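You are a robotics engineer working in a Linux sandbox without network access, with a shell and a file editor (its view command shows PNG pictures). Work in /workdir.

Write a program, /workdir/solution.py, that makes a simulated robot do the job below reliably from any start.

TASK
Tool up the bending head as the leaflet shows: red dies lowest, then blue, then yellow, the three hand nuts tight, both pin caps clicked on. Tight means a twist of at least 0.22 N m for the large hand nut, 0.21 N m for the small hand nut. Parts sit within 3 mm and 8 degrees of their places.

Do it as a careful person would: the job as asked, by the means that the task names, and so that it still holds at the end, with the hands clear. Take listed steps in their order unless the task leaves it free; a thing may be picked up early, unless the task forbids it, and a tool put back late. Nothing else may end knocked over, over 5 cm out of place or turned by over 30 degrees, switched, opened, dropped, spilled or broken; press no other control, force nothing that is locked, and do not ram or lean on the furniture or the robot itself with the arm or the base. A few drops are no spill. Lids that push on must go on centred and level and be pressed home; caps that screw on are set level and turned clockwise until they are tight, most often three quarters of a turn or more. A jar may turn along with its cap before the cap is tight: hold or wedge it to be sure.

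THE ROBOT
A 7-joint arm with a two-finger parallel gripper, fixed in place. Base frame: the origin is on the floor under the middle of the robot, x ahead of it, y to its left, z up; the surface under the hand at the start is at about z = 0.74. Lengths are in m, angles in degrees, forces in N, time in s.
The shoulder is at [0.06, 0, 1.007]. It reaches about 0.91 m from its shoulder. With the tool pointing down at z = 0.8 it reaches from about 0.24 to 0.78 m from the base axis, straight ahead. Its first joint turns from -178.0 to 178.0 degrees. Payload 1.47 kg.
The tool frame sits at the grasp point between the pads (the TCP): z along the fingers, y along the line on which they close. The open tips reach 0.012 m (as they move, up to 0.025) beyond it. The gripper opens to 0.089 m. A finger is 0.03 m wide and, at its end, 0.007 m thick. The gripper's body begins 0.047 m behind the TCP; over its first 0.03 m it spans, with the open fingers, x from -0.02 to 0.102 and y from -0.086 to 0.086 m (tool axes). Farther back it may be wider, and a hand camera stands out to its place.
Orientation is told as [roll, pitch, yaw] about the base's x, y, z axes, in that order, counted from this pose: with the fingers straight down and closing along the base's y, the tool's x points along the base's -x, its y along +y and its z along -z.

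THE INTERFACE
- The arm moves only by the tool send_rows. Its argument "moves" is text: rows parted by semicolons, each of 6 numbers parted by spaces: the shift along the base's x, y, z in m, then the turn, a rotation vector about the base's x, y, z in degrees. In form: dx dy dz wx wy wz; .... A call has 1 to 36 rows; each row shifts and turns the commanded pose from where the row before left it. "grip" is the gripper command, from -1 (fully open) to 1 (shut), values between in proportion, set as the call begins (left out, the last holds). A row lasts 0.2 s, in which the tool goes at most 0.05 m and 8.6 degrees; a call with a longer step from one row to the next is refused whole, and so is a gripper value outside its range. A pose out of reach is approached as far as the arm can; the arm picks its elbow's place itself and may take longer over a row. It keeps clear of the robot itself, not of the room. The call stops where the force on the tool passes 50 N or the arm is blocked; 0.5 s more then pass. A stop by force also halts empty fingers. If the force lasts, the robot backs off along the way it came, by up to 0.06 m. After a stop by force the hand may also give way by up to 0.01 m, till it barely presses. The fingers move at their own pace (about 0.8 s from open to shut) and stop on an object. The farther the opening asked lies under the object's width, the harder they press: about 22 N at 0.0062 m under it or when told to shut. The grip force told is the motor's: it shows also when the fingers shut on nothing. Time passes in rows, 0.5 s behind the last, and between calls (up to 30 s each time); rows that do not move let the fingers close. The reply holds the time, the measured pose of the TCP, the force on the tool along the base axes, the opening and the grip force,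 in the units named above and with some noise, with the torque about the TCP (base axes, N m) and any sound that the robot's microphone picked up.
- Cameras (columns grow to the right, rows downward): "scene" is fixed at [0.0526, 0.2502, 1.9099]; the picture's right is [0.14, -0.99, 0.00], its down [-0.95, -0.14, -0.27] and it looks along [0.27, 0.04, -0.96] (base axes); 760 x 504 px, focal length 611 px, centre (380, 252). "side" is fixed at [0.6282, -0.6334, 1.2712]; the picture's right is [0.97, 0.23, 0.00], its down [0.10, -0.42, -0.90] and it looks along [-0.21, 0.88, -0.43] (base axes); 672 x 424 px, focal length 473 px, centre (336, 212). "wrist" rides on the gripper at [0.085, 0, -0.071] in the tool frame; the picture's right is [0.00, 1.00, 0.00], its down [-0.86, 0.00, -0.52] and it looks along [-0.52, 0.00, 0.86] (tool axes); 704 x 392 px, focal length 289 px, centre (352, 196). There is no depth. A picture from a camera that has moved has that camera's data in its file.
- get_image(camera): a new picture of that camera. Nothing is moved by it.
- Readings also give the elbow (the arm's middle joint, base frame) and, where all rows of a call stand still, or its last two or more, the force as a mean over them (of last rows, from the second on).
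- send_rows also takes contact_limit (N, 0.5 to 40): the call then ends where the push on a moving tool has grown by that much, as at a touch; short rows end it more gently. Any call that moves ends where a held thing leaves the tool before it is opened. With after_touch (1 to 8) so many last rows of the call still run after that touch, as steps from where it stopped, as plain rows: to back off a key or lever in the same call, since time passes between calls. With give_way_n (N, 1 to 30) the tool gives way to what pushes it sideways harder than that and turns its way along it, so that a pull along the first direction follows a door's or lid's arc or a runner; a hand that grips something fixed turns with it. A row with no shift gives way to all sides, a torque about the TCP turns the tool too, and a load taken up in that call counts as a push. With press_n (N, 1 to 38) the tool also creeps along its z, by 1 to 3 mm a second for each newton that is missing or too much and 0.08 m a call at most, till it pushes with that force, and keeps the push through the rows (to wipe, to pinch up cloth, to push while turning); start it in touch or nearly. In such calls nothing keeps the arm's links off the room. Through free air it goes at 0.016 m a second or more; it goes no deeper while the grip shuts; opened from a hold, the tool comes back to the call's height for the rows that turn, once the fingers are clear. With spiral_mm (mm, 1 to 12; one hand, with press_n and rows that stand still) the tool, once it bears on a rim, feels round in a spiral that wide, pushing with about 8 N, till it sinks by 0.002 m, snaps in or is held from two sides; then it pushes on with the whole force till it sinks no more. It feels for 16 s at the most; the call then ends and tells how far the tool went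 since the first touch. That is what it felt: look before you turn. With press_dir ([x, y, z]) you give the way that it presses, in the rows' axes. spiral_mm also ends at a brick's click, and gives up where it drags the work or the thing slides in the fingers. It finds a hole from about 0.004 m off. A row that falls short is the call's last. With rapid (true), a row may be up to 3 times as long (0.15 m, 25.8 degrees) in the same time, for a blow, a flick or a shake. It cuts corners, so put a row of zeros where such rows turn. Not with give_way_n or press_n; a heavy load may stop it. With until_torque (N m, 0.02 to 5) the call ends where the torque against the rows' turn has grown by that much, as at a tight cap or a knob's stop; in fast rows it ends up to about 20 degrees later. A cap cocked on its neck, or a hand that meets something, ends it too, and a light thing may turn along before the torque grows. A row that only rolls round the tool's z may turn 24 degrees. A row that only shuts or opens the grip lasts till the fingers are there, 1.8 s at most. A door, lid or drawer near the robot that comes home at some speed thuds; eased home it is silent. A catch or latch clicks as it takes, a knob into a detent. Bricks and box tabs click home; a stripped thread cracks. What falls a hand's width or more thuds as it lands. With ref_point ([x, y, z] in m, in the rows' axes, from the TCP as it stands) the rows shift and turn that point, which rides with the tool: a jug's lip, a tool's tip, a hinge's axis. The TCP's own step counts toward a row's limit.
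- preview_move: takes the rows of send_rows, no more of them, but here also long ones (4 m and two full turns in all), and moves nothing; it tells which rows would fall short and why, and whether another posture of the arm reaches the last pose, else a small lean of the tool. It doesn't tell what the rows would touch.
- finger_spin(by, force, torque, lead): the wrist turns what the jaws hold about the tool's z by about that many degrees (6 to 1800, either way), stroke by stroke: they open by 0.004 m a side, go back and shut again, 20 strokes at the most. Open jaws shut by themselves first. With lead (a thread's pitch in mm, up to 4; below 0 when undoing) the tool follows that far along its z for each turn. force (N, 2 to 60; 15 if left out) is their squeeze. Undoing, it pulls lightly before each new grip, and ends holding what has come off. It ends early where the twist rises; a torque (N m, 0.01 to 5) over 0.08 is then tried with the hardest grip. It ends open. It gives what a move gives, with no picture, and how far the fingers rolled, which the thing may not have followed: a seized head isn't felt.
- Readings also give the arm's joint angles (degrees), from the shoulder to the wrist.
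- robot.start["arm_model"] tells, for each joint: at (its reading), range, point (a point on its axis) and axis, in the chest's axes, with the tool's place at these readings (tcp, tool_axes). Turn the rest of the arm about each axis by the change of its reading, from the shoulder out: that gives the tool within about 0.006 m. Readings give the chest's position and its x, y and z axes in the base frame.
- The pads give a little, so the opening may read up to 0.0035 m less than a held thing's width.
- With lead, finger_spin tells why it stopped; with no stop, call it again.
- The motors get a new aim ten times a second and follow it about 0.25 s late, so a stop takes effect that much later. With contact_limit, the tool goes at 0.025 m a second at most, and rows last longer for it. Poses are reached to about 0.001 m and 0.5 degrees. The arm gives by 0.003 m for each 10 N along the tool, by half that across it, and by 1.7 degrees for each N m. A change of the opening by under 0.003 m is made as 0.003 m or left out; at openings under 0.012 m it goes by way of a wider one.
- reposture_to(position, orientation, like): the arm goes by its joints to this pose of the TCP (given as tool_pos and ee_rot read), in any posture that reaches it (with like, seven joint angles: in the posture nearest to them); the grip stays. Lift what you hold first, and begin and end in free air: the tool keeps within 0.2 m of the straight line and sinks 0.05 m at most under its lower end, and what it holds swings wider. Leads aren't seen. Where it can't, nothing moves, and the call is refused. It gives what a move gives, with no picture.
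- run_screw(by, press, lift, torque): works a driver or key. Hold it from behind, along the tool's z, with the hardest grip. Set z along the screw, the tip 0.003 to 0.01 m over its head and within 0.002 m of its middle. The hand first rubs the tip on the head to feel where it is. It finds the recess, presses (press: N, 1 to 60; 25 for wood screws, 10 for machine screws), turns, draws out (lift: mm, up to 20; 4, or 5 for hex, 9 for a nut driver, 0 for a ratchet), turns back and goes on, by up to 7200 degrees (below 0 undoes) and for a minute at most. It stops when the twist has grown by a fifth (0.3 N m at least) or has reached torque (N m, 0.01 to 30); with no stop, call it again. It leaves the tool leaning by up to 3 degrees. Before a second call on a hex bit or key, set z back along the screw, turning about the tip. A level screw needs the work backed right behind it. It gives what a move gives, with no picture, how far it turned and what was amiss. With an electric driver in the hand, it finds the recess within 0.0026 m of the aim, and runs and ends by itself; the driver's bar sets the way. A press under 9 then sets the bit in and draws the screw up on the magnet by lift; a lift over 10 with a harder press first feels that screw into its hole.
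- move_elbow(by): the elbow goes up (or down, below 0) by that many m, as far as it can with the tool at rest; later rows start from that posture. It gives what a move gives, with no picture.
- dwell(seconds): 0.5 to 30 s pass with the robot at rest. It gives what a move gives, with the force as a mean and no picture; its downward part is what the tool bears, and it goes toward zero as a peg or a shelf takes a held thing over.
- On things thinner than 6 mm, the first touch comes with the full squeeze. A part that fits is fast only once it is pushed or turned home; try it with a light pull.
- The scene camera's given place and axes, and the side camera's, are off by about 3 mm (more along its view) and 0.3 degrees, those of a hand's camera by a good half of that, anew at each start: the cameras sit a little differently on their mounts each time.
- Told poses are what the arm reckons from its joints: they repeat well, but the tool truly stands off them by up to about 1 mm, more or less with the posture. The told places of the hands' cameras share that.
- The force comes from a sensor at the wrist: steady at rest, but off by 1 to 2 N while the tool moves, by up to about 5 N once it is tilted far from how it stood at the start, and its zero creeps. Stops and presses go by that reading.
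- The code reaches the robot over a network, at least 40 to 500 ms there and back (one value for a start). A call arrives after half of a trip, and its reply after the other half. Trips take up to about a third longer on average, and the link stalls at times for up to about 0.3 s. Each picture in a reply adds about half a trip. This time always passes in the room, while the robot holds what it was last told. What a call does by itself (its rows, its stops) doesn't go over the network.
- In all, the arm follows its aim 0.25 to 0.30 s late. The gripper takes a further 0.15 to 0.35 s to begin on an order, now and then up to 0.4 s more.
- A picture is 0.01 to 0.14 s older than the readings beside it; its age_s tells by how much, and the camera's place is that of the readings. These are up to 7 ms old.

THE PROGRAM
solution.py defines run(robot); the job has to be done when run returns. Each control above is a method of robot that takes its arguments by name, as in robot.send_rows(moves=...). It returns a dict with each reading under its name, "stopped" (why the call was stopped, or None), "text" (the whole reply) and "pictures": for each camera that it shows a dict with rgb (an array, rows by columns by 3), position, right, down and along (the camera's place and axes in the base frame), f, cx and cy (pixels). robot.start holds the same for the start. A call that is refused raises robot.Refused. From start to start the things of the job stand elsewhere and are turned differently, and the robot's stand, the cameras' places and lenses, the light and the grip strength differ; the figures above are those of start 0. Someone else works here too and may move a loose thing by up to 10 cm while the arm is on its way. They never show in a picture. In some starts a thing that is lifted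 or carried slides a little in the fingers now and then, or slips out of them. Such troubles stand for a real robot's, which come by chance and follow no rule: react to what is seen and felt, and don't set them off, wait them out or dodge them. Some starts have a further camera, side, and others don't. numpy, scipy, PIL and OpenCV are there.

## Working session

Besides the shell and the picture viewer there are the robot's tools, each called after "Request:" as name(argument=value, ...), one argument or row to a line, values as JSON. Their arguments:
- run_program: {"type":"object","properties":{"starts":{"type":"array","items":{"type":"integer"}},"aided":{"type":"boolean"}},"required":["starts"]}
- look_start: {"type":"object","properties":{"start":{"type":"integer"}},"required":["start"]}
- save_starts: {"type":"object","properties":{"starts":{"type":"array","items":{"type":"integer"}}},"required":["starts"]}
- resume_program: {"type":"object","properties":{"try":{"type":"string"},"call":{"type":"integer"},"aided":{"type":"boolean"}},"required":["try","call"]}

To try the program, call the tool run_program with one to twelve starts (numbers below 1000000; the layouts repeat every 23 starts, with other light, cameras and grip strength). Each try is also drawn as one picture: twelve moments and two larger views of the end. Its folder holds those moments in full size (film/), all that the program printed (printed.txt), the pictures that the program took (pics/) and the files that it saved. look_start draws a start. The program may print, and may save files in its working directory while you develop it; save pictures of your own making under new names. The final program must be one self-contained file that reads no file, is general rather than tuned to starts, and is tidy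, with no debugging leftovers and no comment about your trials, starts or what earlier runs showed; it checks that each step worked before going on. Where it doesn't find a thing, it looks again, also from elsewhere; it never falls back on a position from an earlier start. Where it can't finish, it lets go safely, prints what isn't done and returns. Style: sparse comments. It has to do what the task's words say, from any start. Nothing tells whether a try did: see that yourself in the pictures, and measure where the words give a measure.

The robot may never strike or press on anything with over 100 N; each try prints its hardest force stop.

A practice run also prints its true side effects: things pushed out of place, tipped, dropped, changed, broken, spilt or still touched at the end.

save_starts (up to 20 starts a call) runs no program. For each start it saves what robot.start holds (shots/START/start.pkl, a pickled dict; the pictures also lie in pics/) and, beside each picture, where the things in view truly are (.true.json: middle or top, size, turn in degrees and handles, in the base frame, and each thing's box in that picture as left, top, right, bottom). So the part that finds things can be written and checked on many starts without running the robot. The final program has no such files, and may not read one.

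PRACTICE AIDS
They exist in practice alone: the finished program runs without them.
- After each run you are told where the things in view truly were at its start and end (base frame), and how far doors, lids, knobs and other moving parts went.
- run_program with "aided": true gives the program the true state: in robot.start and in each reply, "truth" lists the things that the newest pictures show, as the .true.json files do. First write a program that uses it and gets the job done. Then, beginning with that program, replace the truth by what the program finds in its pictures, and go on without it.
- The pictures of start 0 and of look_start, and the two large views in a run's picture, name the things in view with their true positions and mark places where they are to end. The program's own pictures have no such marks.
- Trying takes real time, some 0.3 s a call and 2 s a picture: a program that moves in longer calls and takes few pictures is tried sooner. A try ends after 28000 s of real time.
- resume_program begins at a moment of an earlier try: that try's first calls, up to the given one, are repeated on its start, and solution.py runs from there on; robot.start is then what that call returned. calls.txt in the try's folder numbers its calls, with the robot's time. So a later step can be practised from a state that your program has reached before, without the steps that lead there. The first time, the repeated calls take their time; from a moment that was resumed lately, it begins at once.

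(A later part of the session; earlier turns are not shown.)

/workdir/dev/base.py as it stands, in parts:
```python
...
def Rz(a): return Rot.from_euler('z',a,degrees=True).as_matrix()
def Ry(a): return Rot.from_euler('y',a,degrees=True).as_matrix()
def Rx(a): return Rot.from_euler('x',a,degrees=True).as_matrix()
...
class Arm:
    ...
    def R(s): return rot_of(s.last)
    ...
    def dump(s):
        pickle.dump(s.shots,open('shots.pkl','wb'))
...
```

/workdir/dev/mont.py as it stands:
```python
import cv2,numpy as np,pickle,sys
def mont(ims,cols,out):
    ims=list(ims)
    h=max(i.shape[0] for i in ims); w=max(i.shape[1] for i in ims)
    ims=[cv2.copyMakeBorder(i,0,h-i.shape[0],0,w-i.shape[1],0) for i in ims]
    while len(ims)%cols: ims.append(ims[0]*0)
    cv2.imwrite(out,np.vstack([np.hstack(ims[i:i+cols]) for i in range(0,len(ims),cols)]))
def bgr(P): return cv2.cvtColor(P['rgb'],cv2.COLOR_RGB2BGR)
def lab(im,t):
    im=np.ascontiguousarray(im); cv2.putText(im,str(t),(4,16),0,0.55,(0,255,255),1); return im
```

```bash
cd /workdir; cat > dev/efit.py <<'EOF'
"""dev tool: parametric edge fitting (mm units)"""
import sys; sys.path.insert(0,'/workdir/dev')
from base import *
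from mont import *
from scipy.optimize import least_squares
class Sh:
    def __init__(s): s.P=[];s.T=[];s.S=[];s.occ=[];s.N=[]
    def add(s,P,T,S=0,name=''):
        P=np.atleast_2d(P); s.P.append(P); s.T.append(np.broadcast_to(T,P.shape)); s.S.append(np.full(len(P),float(S))); s.N+= [name]*len(P)
    def line(s,a,b,n=8,name=''):
        a=np.array(a,float);b=np.array(b,float); t=(np.arange(n)+1)/(n+1)
        s.add(a+t[:,None]*(b-a),(b-a)/np.linalg.norm(b-a),0,name)
    def poly(s,pts,z,n=8,name='',close=True):
        for i in range(len(pts)-(not close)): s.line([*pts[i],z],[*pts[(i+1)%len(pts)],z],n,name)
    def circ(s,x,y,r,z,n=24,a0=0,a1=360,name=''):
        a=np.radians(a0+(a1-a0)*(np.arange(n)+.5)/n)
        s.add(np.c_[x+r*np.cos(a),y+r*np.sin(a),z+0*a],np.c_[-np.sin(a),np.cos(a),0*a],0,name)
    def sil(s,x,y,r,z0,z1,n=10,name=''):
        z=z0+(z1-z0)*(np.arange(n)+1)/(n+1)
        for k in (-1,1): s.add(np.c_[x+0*z,y+0*z,z],[0,0,1.],k*r,name)
    def solid(s,pts,z0,z1,m=0.4):
        pts=np.array(pts,float); e=np.roll(pts,-1,0)-pts; n=np.c_[e[:,1],-e[:,0]]; n/=np.linalg.norm(n,axis=1)[:,None]
        if np.sum((pts-pts.mean(0))*n)<0: n=-n
        s.occ.append((np.vstack([np.c_[n,0*n[:,0]],[[0,0,1],[0,0,-1]]]),np.r_[np.sum(n*pts,1),z1,-z0]-m))
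    def rod(s,x,y,r,z0,z1): s.solid(ngon(x,y,r),z0,z1)
    def vert(s,pts,z0,z1,n=6,name=''):
        for p in pts: s.line([*p,z0],[*p,z1],n,name)
    def done(s):
        s.P=np.vstack(s.P);s.T=np.vstack(s.T);s.S=np.concatenate(s.S);s.N=np.array(s.N); return s
def ngon(x,y,r,n=16):
    a=np.arange(n)*2*np.pi/n; return np.c_[x+r*np.cos(a),y+r*np.sin(a)]
def rect(x0,x1,y0,y1): return [(x0,y0),(x1,y0),(x1,y1),(x0,y1)]
def camera(P,cal):
    C=np.c_[P['right'],P['down'],P['along']]; u,_,vt=np.linalg.svd(C); C=u@vt
    return P['position']*1000+C@cal[:3],C@cv2.Rodrigues(np.radians(cal[3:6]))[0]
def points(sh,eye):
    v=sh.P-eye; sd=np.c_[-v[:,1],v[:,0],0*v[:,0]]; sd/=np.linalg.norm(sd,axis=1)[:,None]+1e-9
    return sh.P+sd*sh.S[:,None]
def project(sh,R,t,P,o,C,vis=False):
    eye=R.T@(o-t); X=points(sh,eye); M=C.T@R
    Y=(X-eye)@M.T; uv=Y[:,:2]/Y[:,2:]*P['f']+[P['cx']-.5,P['cy']-.5]
    if not vis: return uv
    Y2=Y+sh.T@M.T*0.1; d=Y2[:,:2]/Y2[:,2:]*P['f']+[P['cx']-.5,P['cy']-.5]-uv
    d/=np.linalg.norm(d,axis=1)[:,None]+1e-12
    h,w=P['rgb'].shape[:2]
    ok=(Y[:,2]>20)&(uv[:,0]>4)&(uv[:,0]<w-5)&(uv[:,1]>4)&(uv[:,1]<h-5)
    D=eye-X
    for n,c in sh.occ:
        a=D@n.T; b=c-X@n.T
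        with np.errstate(all='ignore'): r=b/a
        lo=np.where(a<0,r,0).max(1); hi=np.where(a>0,r,1).min(1)
        ok&=~(np.maximum(lo,0)<np.minimum(hi,1))
    if P.get('mask') is not None:
        ok&=P['mask'][np.clip(uv[:,1].astype(int),0,h-1),np.clip(uv[:,0].astype(int),0,w-1)]==0
    return uv,d,ok
def search(P,uv,d,L):
    if 'img' not in P: P['img']=cv2.GaussianBlur(P['rgb'].astype(np.float32),(0,0),0.6)
    n=np.c_[-d[:,1],d[:,0]]; s=np.arange(-L-1,L+1.01,0.5); pr=0
    for k in (-1,0,1):
        q=(uv+k*d)[:,None]+s[None,:,None]*n[:,None]
        pr=pr+cv2.remap(P['img'],q.astype(np.float32),None,cv2.INTER_CUBIC,borderMode=cv2.BORDER_REPLICATE)/3
    g=np.linalg.norm(pr[:,2:]-pr[:,:-2],axis=2); s=s[1:-1]
    pk=(g[:,1:-1]>=g[:,2:])&(g[:,1:-1]>=g[:,:-2])
    sc=g[:,1:-1]*pk*np.exp(-0.5*(s[1:-1]/(0.7*L))**2); i=sc.argmax(1)+1; r=np.arange(len(i))
    a,b,c=g[r,i-1],g[r,i],g[r,i+1]
    off=s[i]+0.25*(a-c)/np.minimum(a-2*b+c,-1e-6)
    return uv+off[:,None]*n,n,np.where(sc.max(1)>0,b,0)
FM=np.zeros((392,704),np.uint8)
cv2.fillPoly(FM,[np.array([[205,240],[238,240],[255,290],[250,320],[200,392],[85,392],[130,340],[165,325]])],1); FM|=FM[:,::-1]
def fit(model,par,free,views,sched=(5,3,2,1.5,1.5),prior={},verbose=True):
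    """par holds dims, pose (x,y,z,yaw), cal c0..c5, per-view offsets"""
    par=dict(par)
    def pose(p,i): return Rz(p['yaw']+p.get(f'v{i}w',0))@Rx(p.get('rx',0))@Ry(p.get('ry',0)),np.array([p['x']+p.get(f'v{i}x',0),p['y']+p.get(f'v{i}y',0),p['z']+p.get(f'v{i}z',0)])
    def cal(p): return np.array([p.get(f'c{k}',0.) for k in range(6)])
    for L in sched:
        sh=model(par); obs=[]
        for i,P in enumerate(views):
            uv,d,ok=project(sh,*pose(par,i),P,*camera(P,cal(par)),True)
            idx=np.flatnonzero(ok); q,n,g=search(P,uv[idx],d[idx],L); k=g>5
            obs.append((idx[k],q[k],n[k],np.minimum(1,g[k]/20)))
        def res(x):
            p={**par,**dict(zip(free,x))}; sh=model(p)
            r=[np.sum((project(sh,*pose(p,i),P,*camera(P,cal(p)))[idx]-q)*n,1)*w for i,(P,(idx,q,n,w)) in enumerate(zip(views,obs))]
            r=np.concatenate(r); c=max(0.3,L*0.25); r=np.sign(r)*c*np.sqrt(np.log1p((r/c)**2))
            return np.r_[r,[(p[k]-m)/s*0.3 for k,(m,s) in prior.items()],0.02*(x-x0)]
        x0=np.array([par.get(k,0.) for k in free],float)
        o=least_squares(res,x0,max_nfev=8,diff_step=None); par.update(zip(free,o.x))
    sd=np.sqrt(np.diag(np.linalg.inv(o.jac.T@o.jac)))*np.std(o.fun)
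    if verbose: print('rms %.3f n %d'%(np.std(o.fun),len(o.fun)),' '.join('%s=%.2f(%.2f)'%(k,par[k],s) for k,s in zip(free,sd) if k[0]!='v'))
    par['_pose']=[pose(par,i) for i in range(len(views))]; par['_cal']=cal(par)
    return par
def draw(model,par,views,i,k=3,box=None):
    P=views[i]; uv,d,ok=project(model(par),*par['_pose'][i],P,*camera(P,par['_cal']),True)
    im=cv2.resize(bgr(P),None,fx=k,fy=k,interpolation=cv2.INTER_CUBIC)
    for u,t in zip(uv[ok],d[ok]):
        a=((u+.5-t*.6)*k-.5)*16;b=((u+.5+t*.6)*k-.5)*16
        cv2.line(im,tuple(a.astype(int)),tuple(b.astype(int)),(0,255,0),1,cv2.LINE_AA,4)
    if box is None:
        lo=np.maximum(uv[ok].min(0)-8,0);hi=uv[ok].max(0)+8; box=(*lo,*hi)
    x0,y0,x1,y1=(np.array(box)*k).astype(int)
    return im[y0:y1,x0:x1][::-1,::-1]
EOF
cat > dev/fithead.py <<'EOF'
from efit import *
S=pickle.load(open('/workdir/runs/004_start0/shots.pkl','rb'))
V=S[:14]
for P in V: P['mask']=FM
def head(p):
    s=Sh(); g=type('o',(),p)
    B=rect(g.bx0,g.bx1,g.by0,g.by1); s.poly(B,g.bz,14,'base'); s.solid(B,0,g.bz)
    Q=rect(g.px0,g.px1,g.py0,g.py1); s.poly(Q,g.pz,14,'plate'); s.solid(Q,0,g.pz)
    F=rect(g.fx0,g.fx1,g.fy0,g.fy1); s.poly(F,g.fz,8,'foot'); s.solid(F,0,g.fz)
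    c=g.hy
    H=[(g.hx1,c-g.hw),(g.hx1,c-g.nw),(g.lx,c-g.nw),(g.lx,c-g.sw),(g.sx,c-g.sw),(g.sx,c+g.sw),(g.lx,c+g.sw),(g.lx,c+g.nw),(g.hx1,c+g.nw),(g.hx1,c+g.hw),(g.hx0,c+g.hw),(g.hx0,c-g.hw)]
    s.poly(H,g.hz,4,'holder'); s.vert([H[i] for i in (0,1,8,9,10,11)],g.fz,g.hz,10)
    for r in (rect(g.hx0,g.sx,c-g.hw,c+g.hw),rect(g.hx0,g.hx1,c+g.sw,c+g.hw),rect(g.hx0,g.hx1,c-g.hw,c-g.sw),rect(g.lx,g.hx1,c+g.nw,c+g.hw),rect(g.lx,g.hx1,c-g.hw,c-g.nw)): s.solid(r,0,g.hz)
    s.sil(0,0,g.sr,g.pz,g.sz,14); s.rod(0,0,g.sr,0,g.sz); s.circ(0,0,g.sr2,g.sz2,16); s.rod(0,0,g.sr2,0,g.sz2); s.circ(0,0,g.sr,g.sz,16)
    s.sil(g.tx,g.ty,g.tr,g.pz,g.tz,14); s.rod(g.tx,g.ty,g.tr,0,g.tz); s.circ(g.tx,g.ty,g.tr,g.tz,24); s.rod(g.tx,g.ty,g.tr1,0,g.tz1); s.circ(g.tx,g.ty,g.tr1,g.tz1,16)
    s.circ(g.tx,g.ty,g.tr2,g.tz2,16); s.rod(g.tx,g.ty,g.tr2,0,g.tz2)
    W=rect(g.wx-g.wr,g.wx+g.wr,g.wy-g.wr,g.wy+g.wr); s.vert(W,g.pz,g.wz,10); s.poly(W,g.wz,3); s.solid(W,0,g.wz); s.circ(g.wx,g.wy,g.wr2,g.wz2,12); s.rod(g.wx,g.wy,g.wr2,0,g.wz2)
    for x in (g.ax,g.bx): s.sil(x,g.ay,g.ar,g.pz,g.az,14); s.rod(x,g.ay,g.ar,0,g.az); s.circ(x,g.ay,g.ar2,g.az,12)
    s.circ(g.dx,g.dy,g.dr,g.pz,16)
    return s.done()
par=dict(x=423.9,y=352.9,z=740,yaw=-45.2,bx0=-128,bx1=122,by0=-102,by1=88,bz=8,px0=-32,px1=101,py0=-94,py1=74,pz=40,fx0=-108,fx1=-33,fy0=-11,fy1=56,fz=40,hy=23,hw=24,hx0=-99,hx1=-63,nw=7,lx=-71,sw=13,sx=-81,hz=122,
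 sr=8,sz=133,sr2=5,sz2=143,tx=73.6,ty=54.4,tr=14,tz=118,tr1=8,tz1=133,tr2=5,tz2=143,wx=63.3,wy=-6.4,wr=5,wz=118,wr2=3,wz2=126,ax=12,bx=67,ay=-73.5,ar=4,az=132,ar2=3.5,dx=-3.4,dy=33,dr=4.5)
if __name__=='__main__':
    dims=[k for k in par if k not in('x','y','z','yaw')]
    cs=[f'c{k}' for k in range(6)]; vs=[f'v{i}{a}' for i in range(len(V)) for a in 'xyz']
    pr={**{k:(0,0.5) for k in vs},**{k:(0,2) for k in cs}}
    par=fit(head,par,['x','y','z','yaw']+cs,V,(6,4,3),{k:(0,2) for k in cs})
    par=fit(head,par,['x','y','yaw']+dims+cs,V,(6,5,4,3),{k:(0,2) for k in cs})
    par=fit(head,par,['x','y','yaw']+dims+cs+vs,V,(2,1.5,1.5),pr)
    print(np.array([par[k] for k in vs]).reshape(-1,3).round(2))
    pickle.dump(par,open('/workdir/tmp/head.pkl','wb'))
    mont([draw(head,par,V,i,2.5) for i in (1,4,8,10)],2,'/workdir/tmp/a.png')
EOF
cd dev; time python3 fithead.py
```

```text
rms 0.706 n 5956 x=423.64(0.02) y=353.51(0.02) z=739.45(0.05) yaw=-45.14(0.05) c0=-0.30(0.11) c1=1.52(0.07) c2=1.22(0.06) c3=0.45(0.02) c4=-0.07(0.03) c5=0.03(0.04)
rms 0.449 n 6166 x=423.77(0.03) y=353.84(0.04) yaw=-45.12(0.03) bx0=-128.24(0.26) bx1=123.74(0.25) by0=-103.89(0.21) by1=88.84(0.18) bz=9.40(0.19) px0=-32.07(0.07) px1=102.11(0.20) py0=-96.13(0.19) py1=76.00(0.15) pz=40.22(0.11) fx0=-112.69(0.23) fx1=-33.62(0.10) fy0=-12.21(0.06) fy1=58.38(0.13) fz=37.55(0.13) hy=23.08(0.05) hw=24.08(0.05) hx0=-102.14(0.20) hx1=-66.86(0.13) nw=6.59(0.03) lx=-73.82(0.15) sw=14.59(0.04) sx=-82.60(0.17) hz=121.04(0.06) sr=7.95(0.02) sz=131.98(0.09) sr2=4.04(0.02) sz2=145.20(0.11) tx=75.35(0.15) ty=55.24(0.11) tr=12.94(0.03) tz=118.78(0.07) tr1=7.98(0.03) tz1=132.05(0.09) tr2=4.01(0.02) tz2=145.22(0.11) wx=64.30(0.13) wy=-7.08(0.03) wr=4.68(0.02) wz=117.37(0.08) wr2=1.98(0.03) wz2=128.06(0.09) ax=11.98(0.04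) bx=68.20(0.14) ay=-75.28(0.15) ar=3.92(0.01) az=131.77(0.08) ar2=3.24(0.03) dx=-2.98(0.05) dy=33.02(0.08) dr=4.85(0.03) c0=-0.52(0.06) c1=-0.36(0.04) c2=-2.75(0.40) c3=0.00(0.01) c4=-0.02(0.02) c5=-0.02(0.02)
rms 0.241 n 6129 x=423.86(0.13) y=353.65(0.17) yaw=-45.07(0.02) bx0=-127.17(0.85) bx1=122.36(0.82) by0=-102.67(0.69) by1=87.74(0.59) bz=9.44(0.65) px0=-31.70(0.21) px1=101.00(0.67) py0=-95.12(0.64) py1=75.20(0.50) pz=40.72(0.48) fx0=-111.25(0.74) fx1=-32.20(0.22) fy0=-12.08(0.08) fy1=57.72(0.39) fz=38.12(0.50) hy=22.84(0.15) hw=23.83(0.16) hx0=-100.96(0.67) hx1=-66.14(0.44) nw=6.47(0.05) lx=-73.00(0.49) sw=14.43(0.10) sx=-81.70(0.55) hz=120.74(0.36) sr=7.91(0.05) sz=131.63(0.40) sr2=3.97(0.03) sz2=144.65(0.46) tx=74.53(0.50) ty=54.65(0.37) tr=12.81(0.09) tz=118.43(0.35) tr1=7.91(0.06) tz1=131.67(0.40) tr2=3.96(0.03) tz2=144.67(0.46) wx=63.60(0.42) wy=-7.00(0.05) wr=4.66(0.03) wz=117.04(0.35) wr2=1.92(0.02) wz2=127.73(0.38) ax=11.86(0.08) bx=67.50(0.45) ay=-74.52(0.50) ar=3.89(0.03) az=131.61(0.40) ar2=3.86(0.03) dx=-2.92(0.03) dy=32.66(0.22) dr=4.81(0.04) c0=-0.60(0.11) c1=-0.37(0.20) c2=-0.50(1.37) c3=0.01(0.01) c4=0.01(0.01) c5=-0.06(0.01)
[[-0.13  0.1  -0.12]
 [ 0.05  0.1  -0.24]
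 [ 0.02 -0.16 -0.03]
 [-0.16  0.11  0.02]
 [ 0.14 -0.04 -0.17]
 [-0.18 -0.1   0.2 ]
 [-0.01  0.08  0.03]
 [ 0.15 -0.1   0.1 ]
 [ 0.24  0.1   0.25]
 [ 0.04 -0.22 -0.08]
 [-0.21  0.14  0.11]
 [-0.21 -0.12 -0.03]
 [ 0.2   0.05  0.12]
 [ 0.05  0.06 -0.16]]
real	0m25.990s
user	0m34.339s
sys	0m0.340s
```

View /workdir/tmp/a.png

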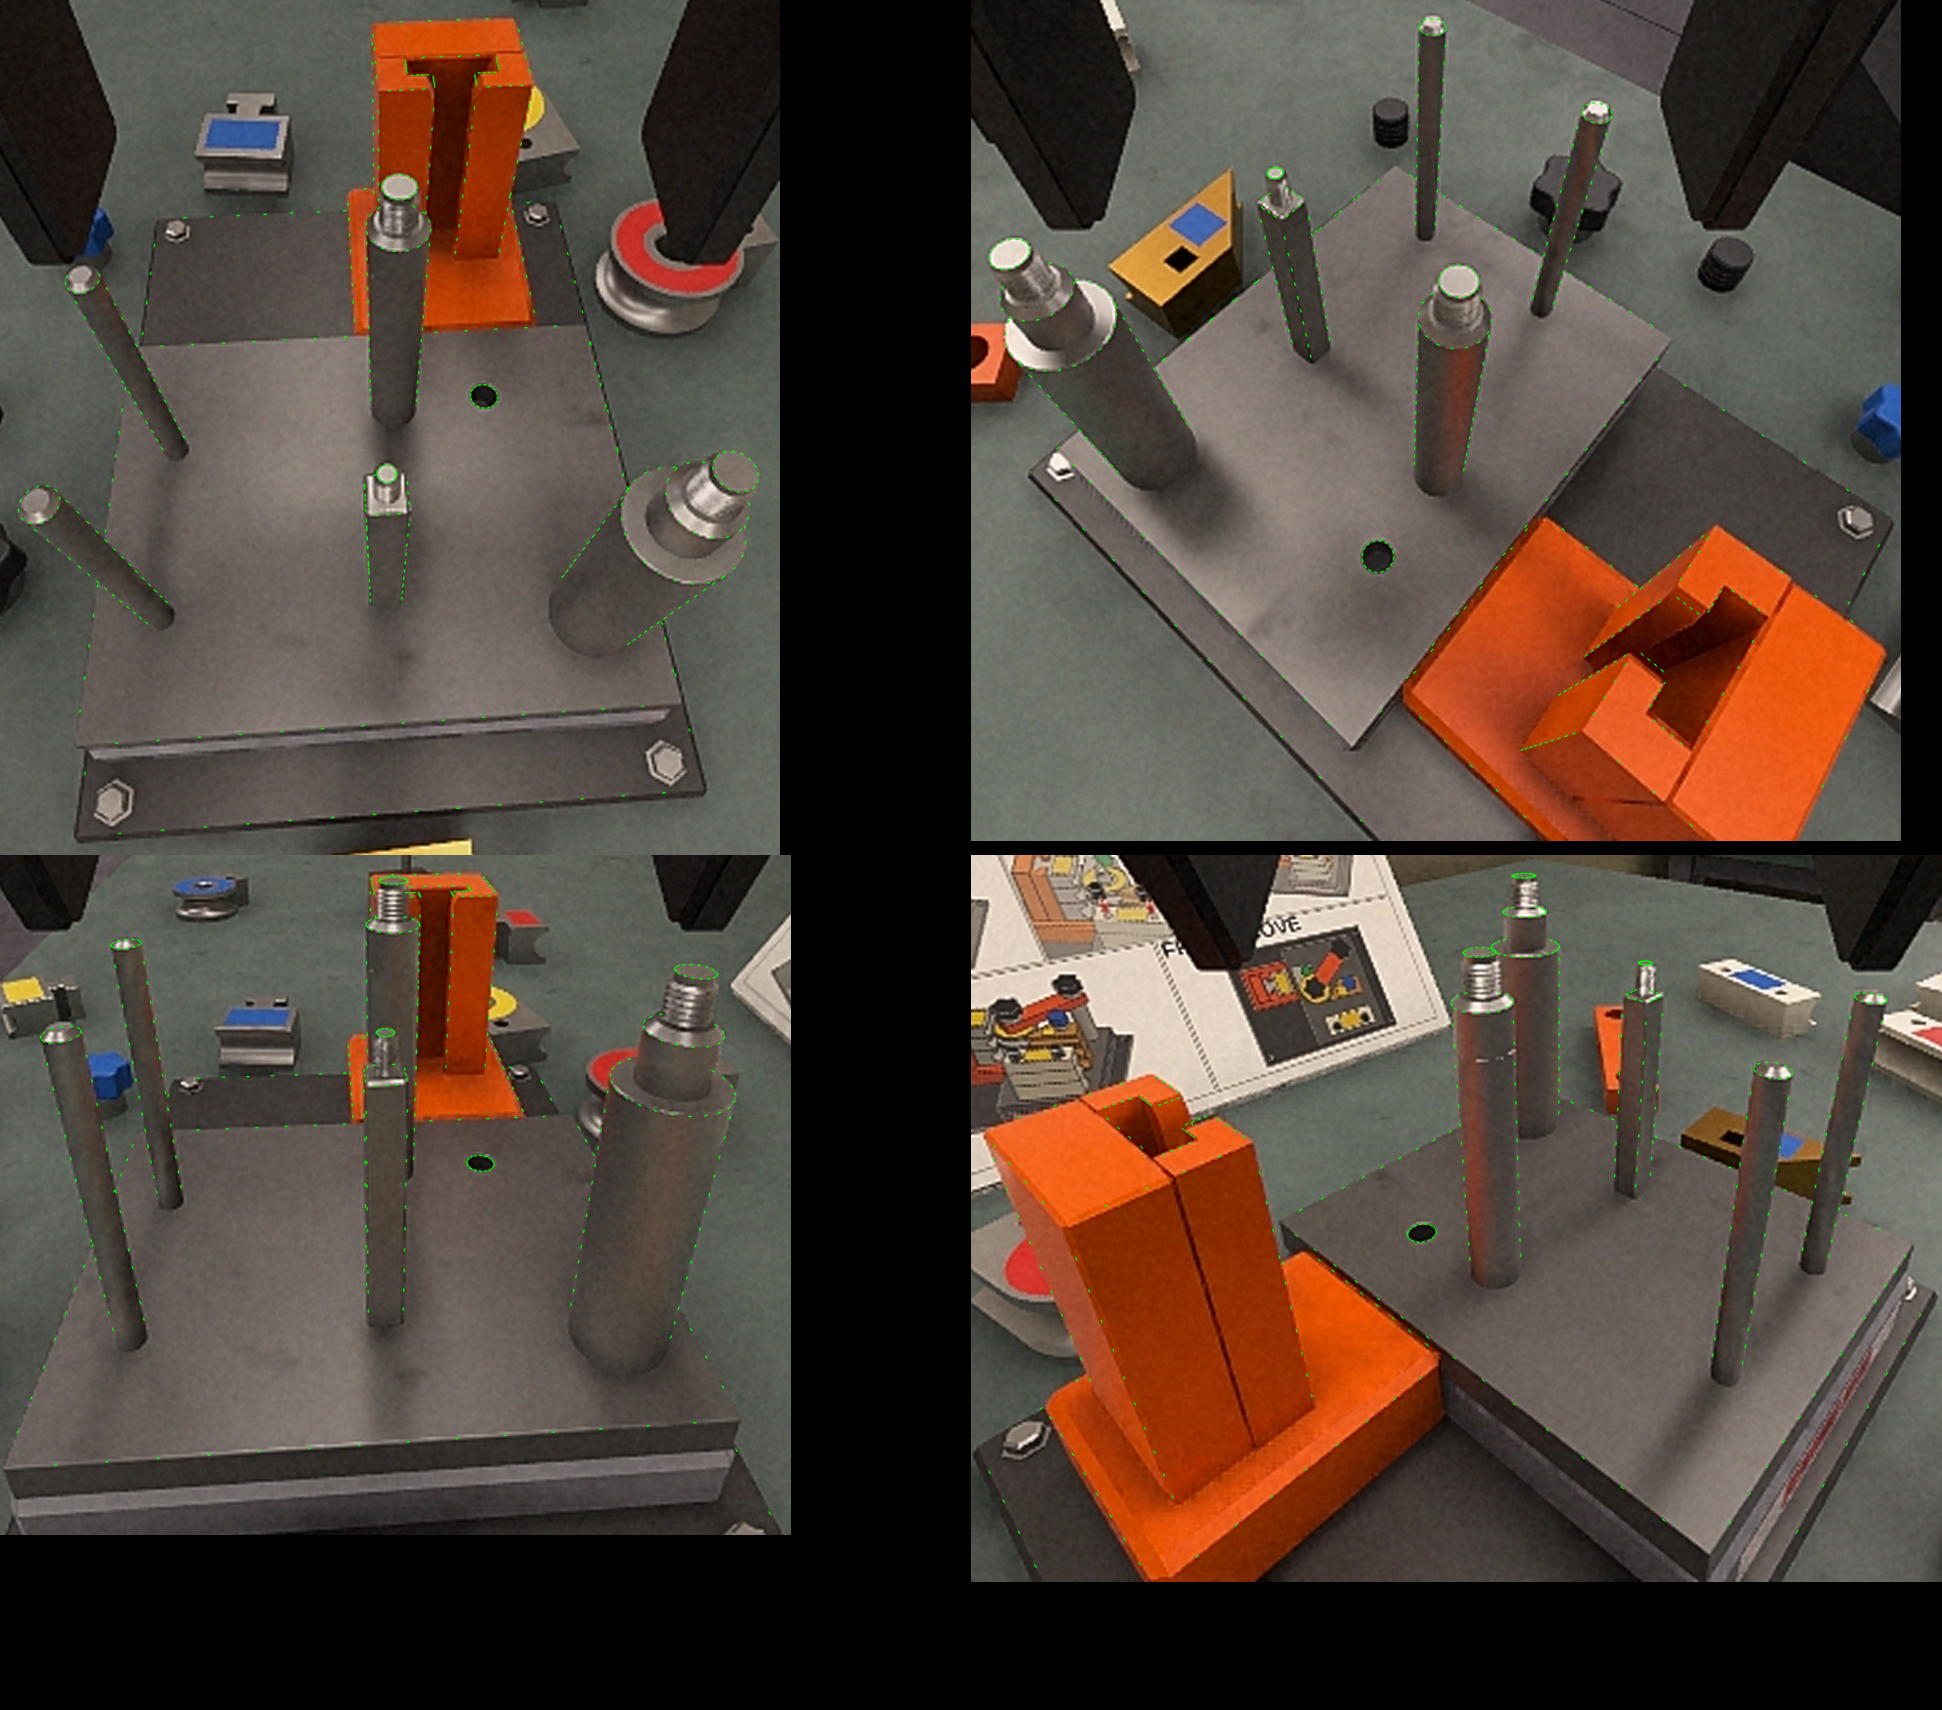

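```bash
cd /workdir/dev; cat > f2.py <<'EOF'
from fithead import *
par=pickle.load(open('/workdir/tmp/head.pkl','rb'))
dims=[k for k in par if k not in('x','y','z','yaw') and k[0] not in 'vc_']
fix=dict(ax=12,bx=68,ay=-75,tx=75,ty=55,wx=64,wy=-7,pz=40,ar2=2.6,az=133)
par.update(fix); dims=[k for k in dims if k not in fix or k in('az','ar2')]
cs=[f'c{k}' for k in range(6)]; vs=[f'v{i}{a}' for i in range(len(V)) for a in 'xyz']
pr={**{k:(0,0.3) for k in vs},**{k:(0,2) for k in cs}}
par=fit(head,par,['x','y','z','yaw']+dims+cs+vs,V,(3,2,1.5,1.5),pr)
pickle.dump(par,open('/workdir/tmp/head2.pkl','wb'))
T={}
for P in S:
    for t in P['truth']: T[t['name']]=t
def ortho(P,c,yaw,z,h,k):
    g=(np.arange(2*h*k)+.5)/k-h; X,Y=np.meshgrid(g,-g)
    W=np.stack([X,Y,0*X],-1)@Rz(yaw).T+[c[0],c[1],z]
    o,C=camera(P,par['_cal']); Q=(W-o)@C; uv=Q[...,:2]/Q[...,2:]*P['f']+[P['cx']-.5,P['cy']-.5]
    im=cv2.remap(bgr(P),uv.astype(np.float32),None,cv2.INTER_CUBIC)
    for v in range(-h//10*10,h,10):
        a=int((v+h)*k); b=int((h-v)*k)
        for w in range(-h//10*10,h,10): cv2.circle(im,(a,int((h-w)*k)),2,(0,255,0) if v and w else (0,0,255),-1)
    return im
ims=[]
for i,h,k in ((14,40,8),(18,40,8),(22,40,8),(26,53,6),(37,20,16),(42,26,12)):
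    t=T[S[i]['tag']]; ims.append(ortho(S[i],np.array(t['centre'])*1000,t['yaw'],t['foot_top_z'][1]*1000,h,k))
mont(ims,3,'/workdir/tmp/a.png')
EOF
python3 f2.py
```

```text
rms 0.233 n 6114 x=423.79(0.06) y=353.78(0.06) z=739.88(0.19) yaw=-45.09(0.01) bx0=-127.98(0.05) bx1=123.16(0.03) by0=-103.31(0.03) by1=88.28(0.03) bz=8.47(0.06) px0=-31.88(0.02) px1=101.66(0.02) py0=-95.72(0.02) py1=75.69(0.02) fx0=-111.94(0.05) fx1=-32.39(0.04) fy0=-12.18(0.02) fy1=58.07(0.03) fz=37.39(0.05) hy=22.97(0.01) hw=23.98(0.01) hx0=-101.57(0.03) hx1=-66.54(0.02) nw=6.52(0.02) lx=-73.45(0.02) sw=14.52(0.02) sx=-82.19(0.03) hz=120.53(0.03) sr=7.95(0.01) sz=131.49(0.04) sr2=3.99(0.01) sz2=144.60(0.03) tr=12.89(0.01) tz=118.21(0.04) tr1=7.96(0.02) tz1=131.53(0.04) tr2=3.98(0.01) tz2=144.61(0.03) wr=4.69(0.01) wz=116.81(0.04) wr2=1.93(0.01) wz2=127.58(0.04) ar=3.92(0.01) az=133.15(0.03) ar2=2.48(0.01) dx=-2.93(0.03) dy=32.87(0.03) dr=4.84(0.02) c0=-0.61(0.07) c1=-0.35(0.12) c2=-1.83(0.16) c3=0.01(0.01) c4=0.01(0.01) c5=-0.06(0.01)
```

View /workdir/tmp/a.png

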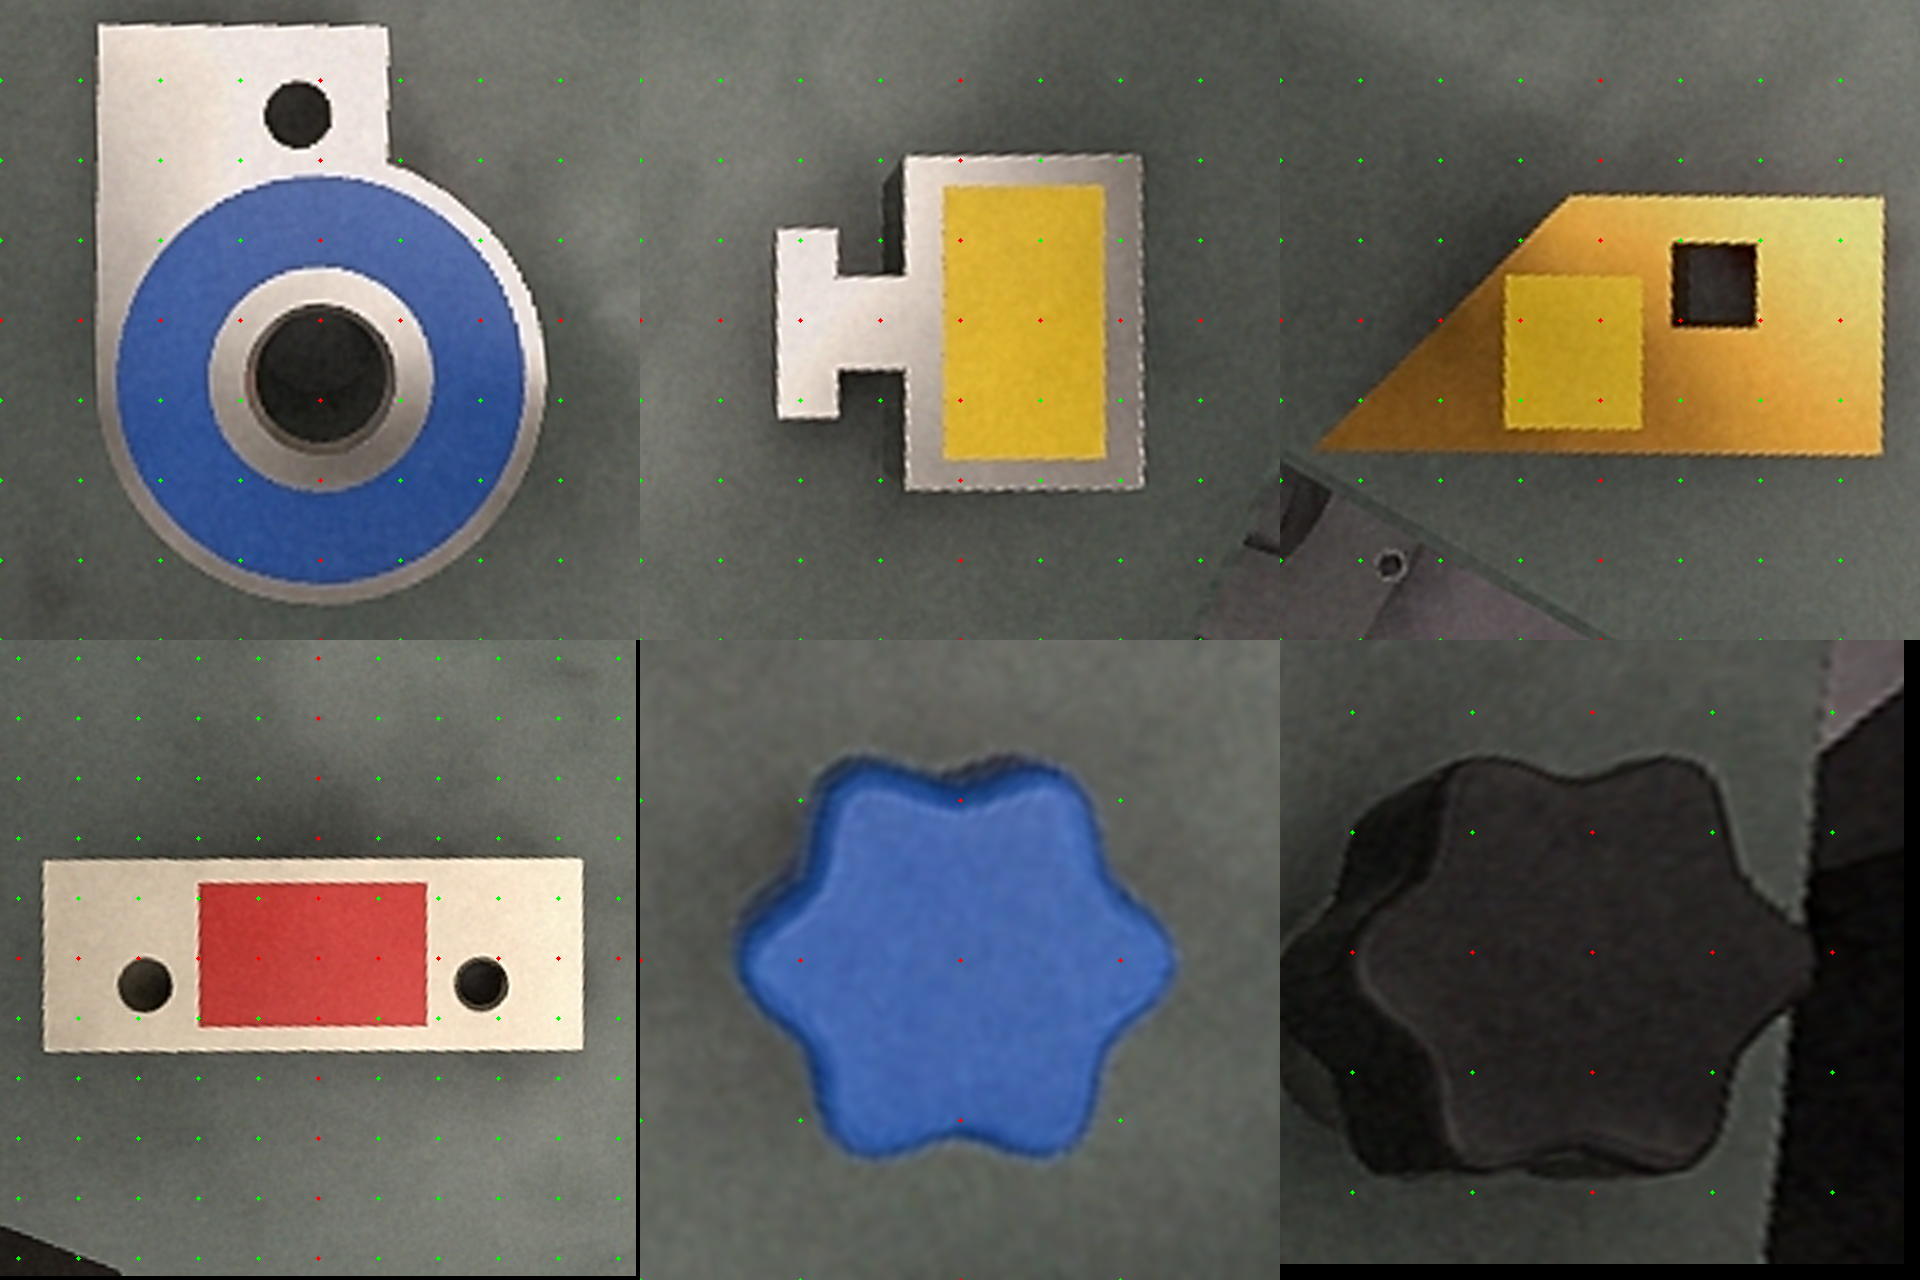

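```bash
cd /workdir/dev; cat > fitparts.py <<'EOF'
from efit import *
S=pickle.load(open('/workdir/runs/004_start0/shots.pkl','rb'))
for P in S: P['mask']=FM
hp=pickle.load(open('/workdir/tmp/head2.pkl','rb')); cal={f'c{k}':hp[f'c{k}'] for k in range(6)}
T={}
for P in S:
    for t in P['truth']: T[t['name']]=t
def bend(p):
    s=Sh(); g=type('o',(),p); h=g.h
    s.circ(0,0,g.r1,h,36); s.circ(0,0,g.r2,h,24); s.circ(0,0,g.r3,h,16); s.circ(0,0,g.r,h,30,185,425)
    s.poly([(g.x1,27),(g.x1,g.y1),(g.x0,g.y1),(g.x0,0)],h,8,close=False); s.circ(g.dx,g.dy,g.dr,h,12)
    return s.done()
def clamp(p):
    s=Sh(); g=type('o',(),p); h=g.h
    s.poly([(0,-g.w),(g.x1,-g.w),(g.x1,g.w),(0,g.w),(0,g.n),(g.x2,g.n),(g.x2,g.t),(g.x3,g.t),(g.x3,-g.t),(g.x2,-g.t),(g.x2,-g.n),(0,-g.n)],h,5)
    s.poly(rect(g.l0,g.l1,g.m0,g.m1),h,8); return s.done()
def wiper(p):
    s=Sh(); g=type('o',(),p); h=g.h
    s.poly([(g.x0,g.y0),(g.x1,g.y0),(g.x1,g.y1),(g.x2,g.y1)],h,12); s.poly(rect(-g.q,g.q,-g.q,g.q),h,5)
    s.poly(rect(g.l0,g.l1,g.m0,g.m1),h,8); return s.done()
def press(p):
    s=Sh(); g=type('o',(),p); h=g.h
    s.poly(rect(g.x0,g.x1,g.y0,g.y1),h,12); s.circ(g.d,0,g.r,h,16); s.circ(-g.d,0,g.r,h,16)
    s.poly(rect(g.l0,g.l1,g.m0,g.m1),h,10); return s.done()
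def bar(p):
    s=Sh(); g=type('o',(),p); h=g.h
    s.poly(rect(g.x0,g.x1,g.y0,g.y1),h,12); s.circ(g.d,0,g.r,h,16); s.circ(-g.d,0,g.r2,h,16); return s.done()
def pin(p):
    s=Sh(); g=type('o',(),p)
    s.sil(0,0,g.r,g.h0,g.h-2,8); s.sil(0,0,g.q,g.bz,g.h0,12); s.rod(0,0,g.r,g.h0,g.h); s.circ(0,0,g.r1,g.h,20); s.circ(0,0,g.r,g.h0,20)
    s.poly(rect(-g.b,g.b,-g.b,g.b),g.bz,8); s.poly(rect(-g.b,g.b,-g.b,g.b),0,8);s.solid(rect(-g.b,g.b,-g.b,g.b),0,g.bz); s.circ(0,0,g.hr,g.bz,12); s.rod(0,0,g.q,0,g.h0)
    return s.done()
def nut(p):
    s=Sh(); g=type('o',(),p); a=np.radians(np.arange(72)*5+2.5)
    for z,dr in ((g.h,0),(g.h0,g.dr)):
        f=lambda a:np.c_[np.cos(a),np.sin(a),0*a]*(g.r+dr+g.a*np.cos(6*a)+g.b*np.cos(12*a))[:,None]+[0,0,z]
        t=f(a+.001)-f(a); s.add(f(a),t/np.linalg.norm(t,axis=1)[:,None])
    s.rod(0,0,g.r-g.a,g.h0,g.h); s.circ(0,0,g.q,0,24); s.rod(0,0,g.q,0,g.h0); return s.done()
def cap(p):
    s=Sh(); g=type('o',(),p); s.circ(0,0,g.r1,g.h,32); s.circ(0,0,g.r0,0,32); s.sil(0,0,g.r,0,g.h,8); s.rod(0,0,g.r,0,g.h,); return s.done()
T['cap']=dict(centre=[.4165,.157,.75],yaw=0)
jobs=[('medium bend die',bend,(0,-7.4),dict(h=26,r=28,r1=25.5,r2=14,r3=9.3,x0=-28,x1=8.3,y1=44,dx=-3,dy=33,dr=4.2)),
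('small clamp die',clamp,(-7,-.3),dict(h=22,w=21,x1=29.7,n=6,x2=-8.3,t=12,x3=-16,l0=5,l1=25,m0=-17,m1=17)),
('small wiper die',wiper,(14.3,4.3),dict(h=22,x0=-50,y0=-21,x1=21,y1=11,x2=-18,q=5.3,l0=-26,l1=-9,m0=-18,m1=1.3)),
('large pressure die',press,(-.8,-4.3),dict(h=30,x0=-45,x1=45,y0=-11,y1=21,d=28,r=4.6,l0=-19,l1=19,m0=-7,m1=17)),
('tie bar',bar,(0,0),dict(h=16,x0=-61.5,x1=61.5,y0=-14,y1=14,d=46.5,r=8.6,r2=8.6)),
('drive pin',pin,(0,0),dict(h=113,r=9,r1=8,h0=85,q=3.7,b=25,bz=35,hr=4.7)),
('small hand nut',nut,(0,0),dict(h=26,h0=12,r=12.5,a=1.3,b=0,dr=0,q=8)),
('large hand nut',nut,(0,0),dict(h=26,h0=12,r=18,a=2,b=0,dr=0,q=12)),
('cap',cap,(0,0),dict(h=20,r=9,r1=8.5,r0=8.5))]
if __name__=='__main__':
  ims=[]
  for name,m,o,d in jobs:
    t=T[name]; c=np.array(t['centre'])*1000+Rz(t['yaw'])@[*o,0]
    V=[P for P in S if P['tag']==name]
    par={**cal,**d,'x':c[0],'y':c[1],'z':740.,'yaw':t['yaw']}
    vs=[f'v{i}{a}' for i in range(len(V)) for a in 'xyz']; pr={k:(0,0.3) for k in vs}
    print(name,t['centre'],t['yaw'])
    par=fit(m,par,['x','y','yaw'],V,(12,8,5) if m in(cap,) else (4,3),verbose=False)
    par=fit(m,par,['x','y','yaw']+list(d)+vs,V,(6,4,3,2,1.5) if m in (pin,cap,nut) else (2,1.5,1.5),pr)
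    im=draw(m,par,V,2,4); k=480/max(im.shape); ims.append(cv2.resize(im,None,fx=k,fy=k))
  mont(ims,3,'/workdir/tmp/a.png')
EOF
python3 fitparts.py
```

```text
medium bend die [0.013, 0.585, 0.753] 1.0
rms 0.111 n 603 x=12.97(0.06) y=577.43(0.06) yaw=0.65(0.04) h=26.04(0.10) r=28.03(0.02) r1=25.47(0.02) r2=13.98(0.01) r3=9.40(0.01) x0=-28.05(0.03) x1=8.13(0.03) y1=44.11(0.04) dx=-3.00(0.03) dy=33.00(0.03) dr=4.19(0.01)
small clamp die [0.12, 0.369, 0.751] -108.0
rms 0.183 n 405 x=121.47(0.09) y=375.84(0.10) yaw=-107.74(0.03) h=22.05(0.17) w=20.82(0.03) x1=29.66(0.05) n=5.87(0.02) x2=-8.30(0.03) t=11.85(0.02) x3=-15.96(0.04) l0=4.83(0.03) l1=24.90(0.04) m0=-17.02(0.03) m1=17.03(0.03)
small wiper die [0.487, -0.014, 0.751] -15.0
rms 0.087 n 438 x=501.85(0.05) y=-13.13(0.04) yaw=-15.45(0.02) h=22.24(0.08) x0=-50.06(0.04) y0=-21.02(0.02) x1=21.03(0.02) y1=11.05(0.01) x2=-17.99(0.03) q=5.26(0.01) l0=-26.07(0.02) l1=-8.93(0.01) m0=-18.06(0.02) m1=1.04(0.01)
large pressure die [0.608, 0.095, 0.755] 20.0
rms 0.124 n 518 x=608.82(0.06) y=90.49(0.06) yaw=20.17(0.01) h=30.10(0.11) x0=-44.89(0.04) x1=44.88(0.04) y0=-11.00(0.02) y1=20.90(0.02) d=27.96(0.02) r=4.49(0.01) l0=-18.94(0.02) l1=18.98(0.02) m0=-6.93(0.02) m1=16.99(0.02)
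tie bar [0.651, 0.277, 0.748] -4.0
rms 0.111 n 355 x=650.29(0.06) y=276.82(0.06) yaw=-3.62(0.01) h=16.45(0.10) x0=-61.23(0.05) x1=61.20(0.05) y0=-13.87(0.02) y1=13.84(0.02) d=46.37(0.03) r=8.50(0.01) r2=8.47(0.01)
drive pin [0.165, 0.68, 0.799] 61.0
rms 0.240 n 350 x=164.12(0.14) y=680.06(0.14) yaw=61.04(0.11) h=112.38(0.13) r=8.95(0.02) r1=8.72(0.03) h0=91.45(0.14) q=3.96(0.04) b=24.84(0.04) bz=39.90(0.15) hr=5.14(0.05)
small hand nut [0.249, 0.339, 0.754] -64.0
rms 0.324 n 551 x=248.42(0.17) y=338.67(0.17) yaw=-63.84(0.14) h=26.44(0.20) h0=14.87(0.22) r=11.96(0.03) a=1.34(0.02) b=0.03(0.02) dr=1.15(0.03) q=8.92(0.10)
large hand nut [0.189, 0.283, 0.754] -129.0
rms 0.284 n 387 x=188.63(0.17) y=283.80(0.17) yaw=-128.89(0.09) h=26.70(0.19) h0=14.32(0.22) r=17.32(0.03) a=1.91(0.02) b=0.06(0.02) dr=0.62(0.04) q=13.20(0.11)
cap [0.4165, 0.157, 0.75] 0
rms 0.287 n 114 x=413.92(0.17) y=161.04(0.18) yaw=-25.02(14.35) h=21.10(0.30) r=7.08(0.09) r1=7.65(0.06) r0=7.04(0.14)
```

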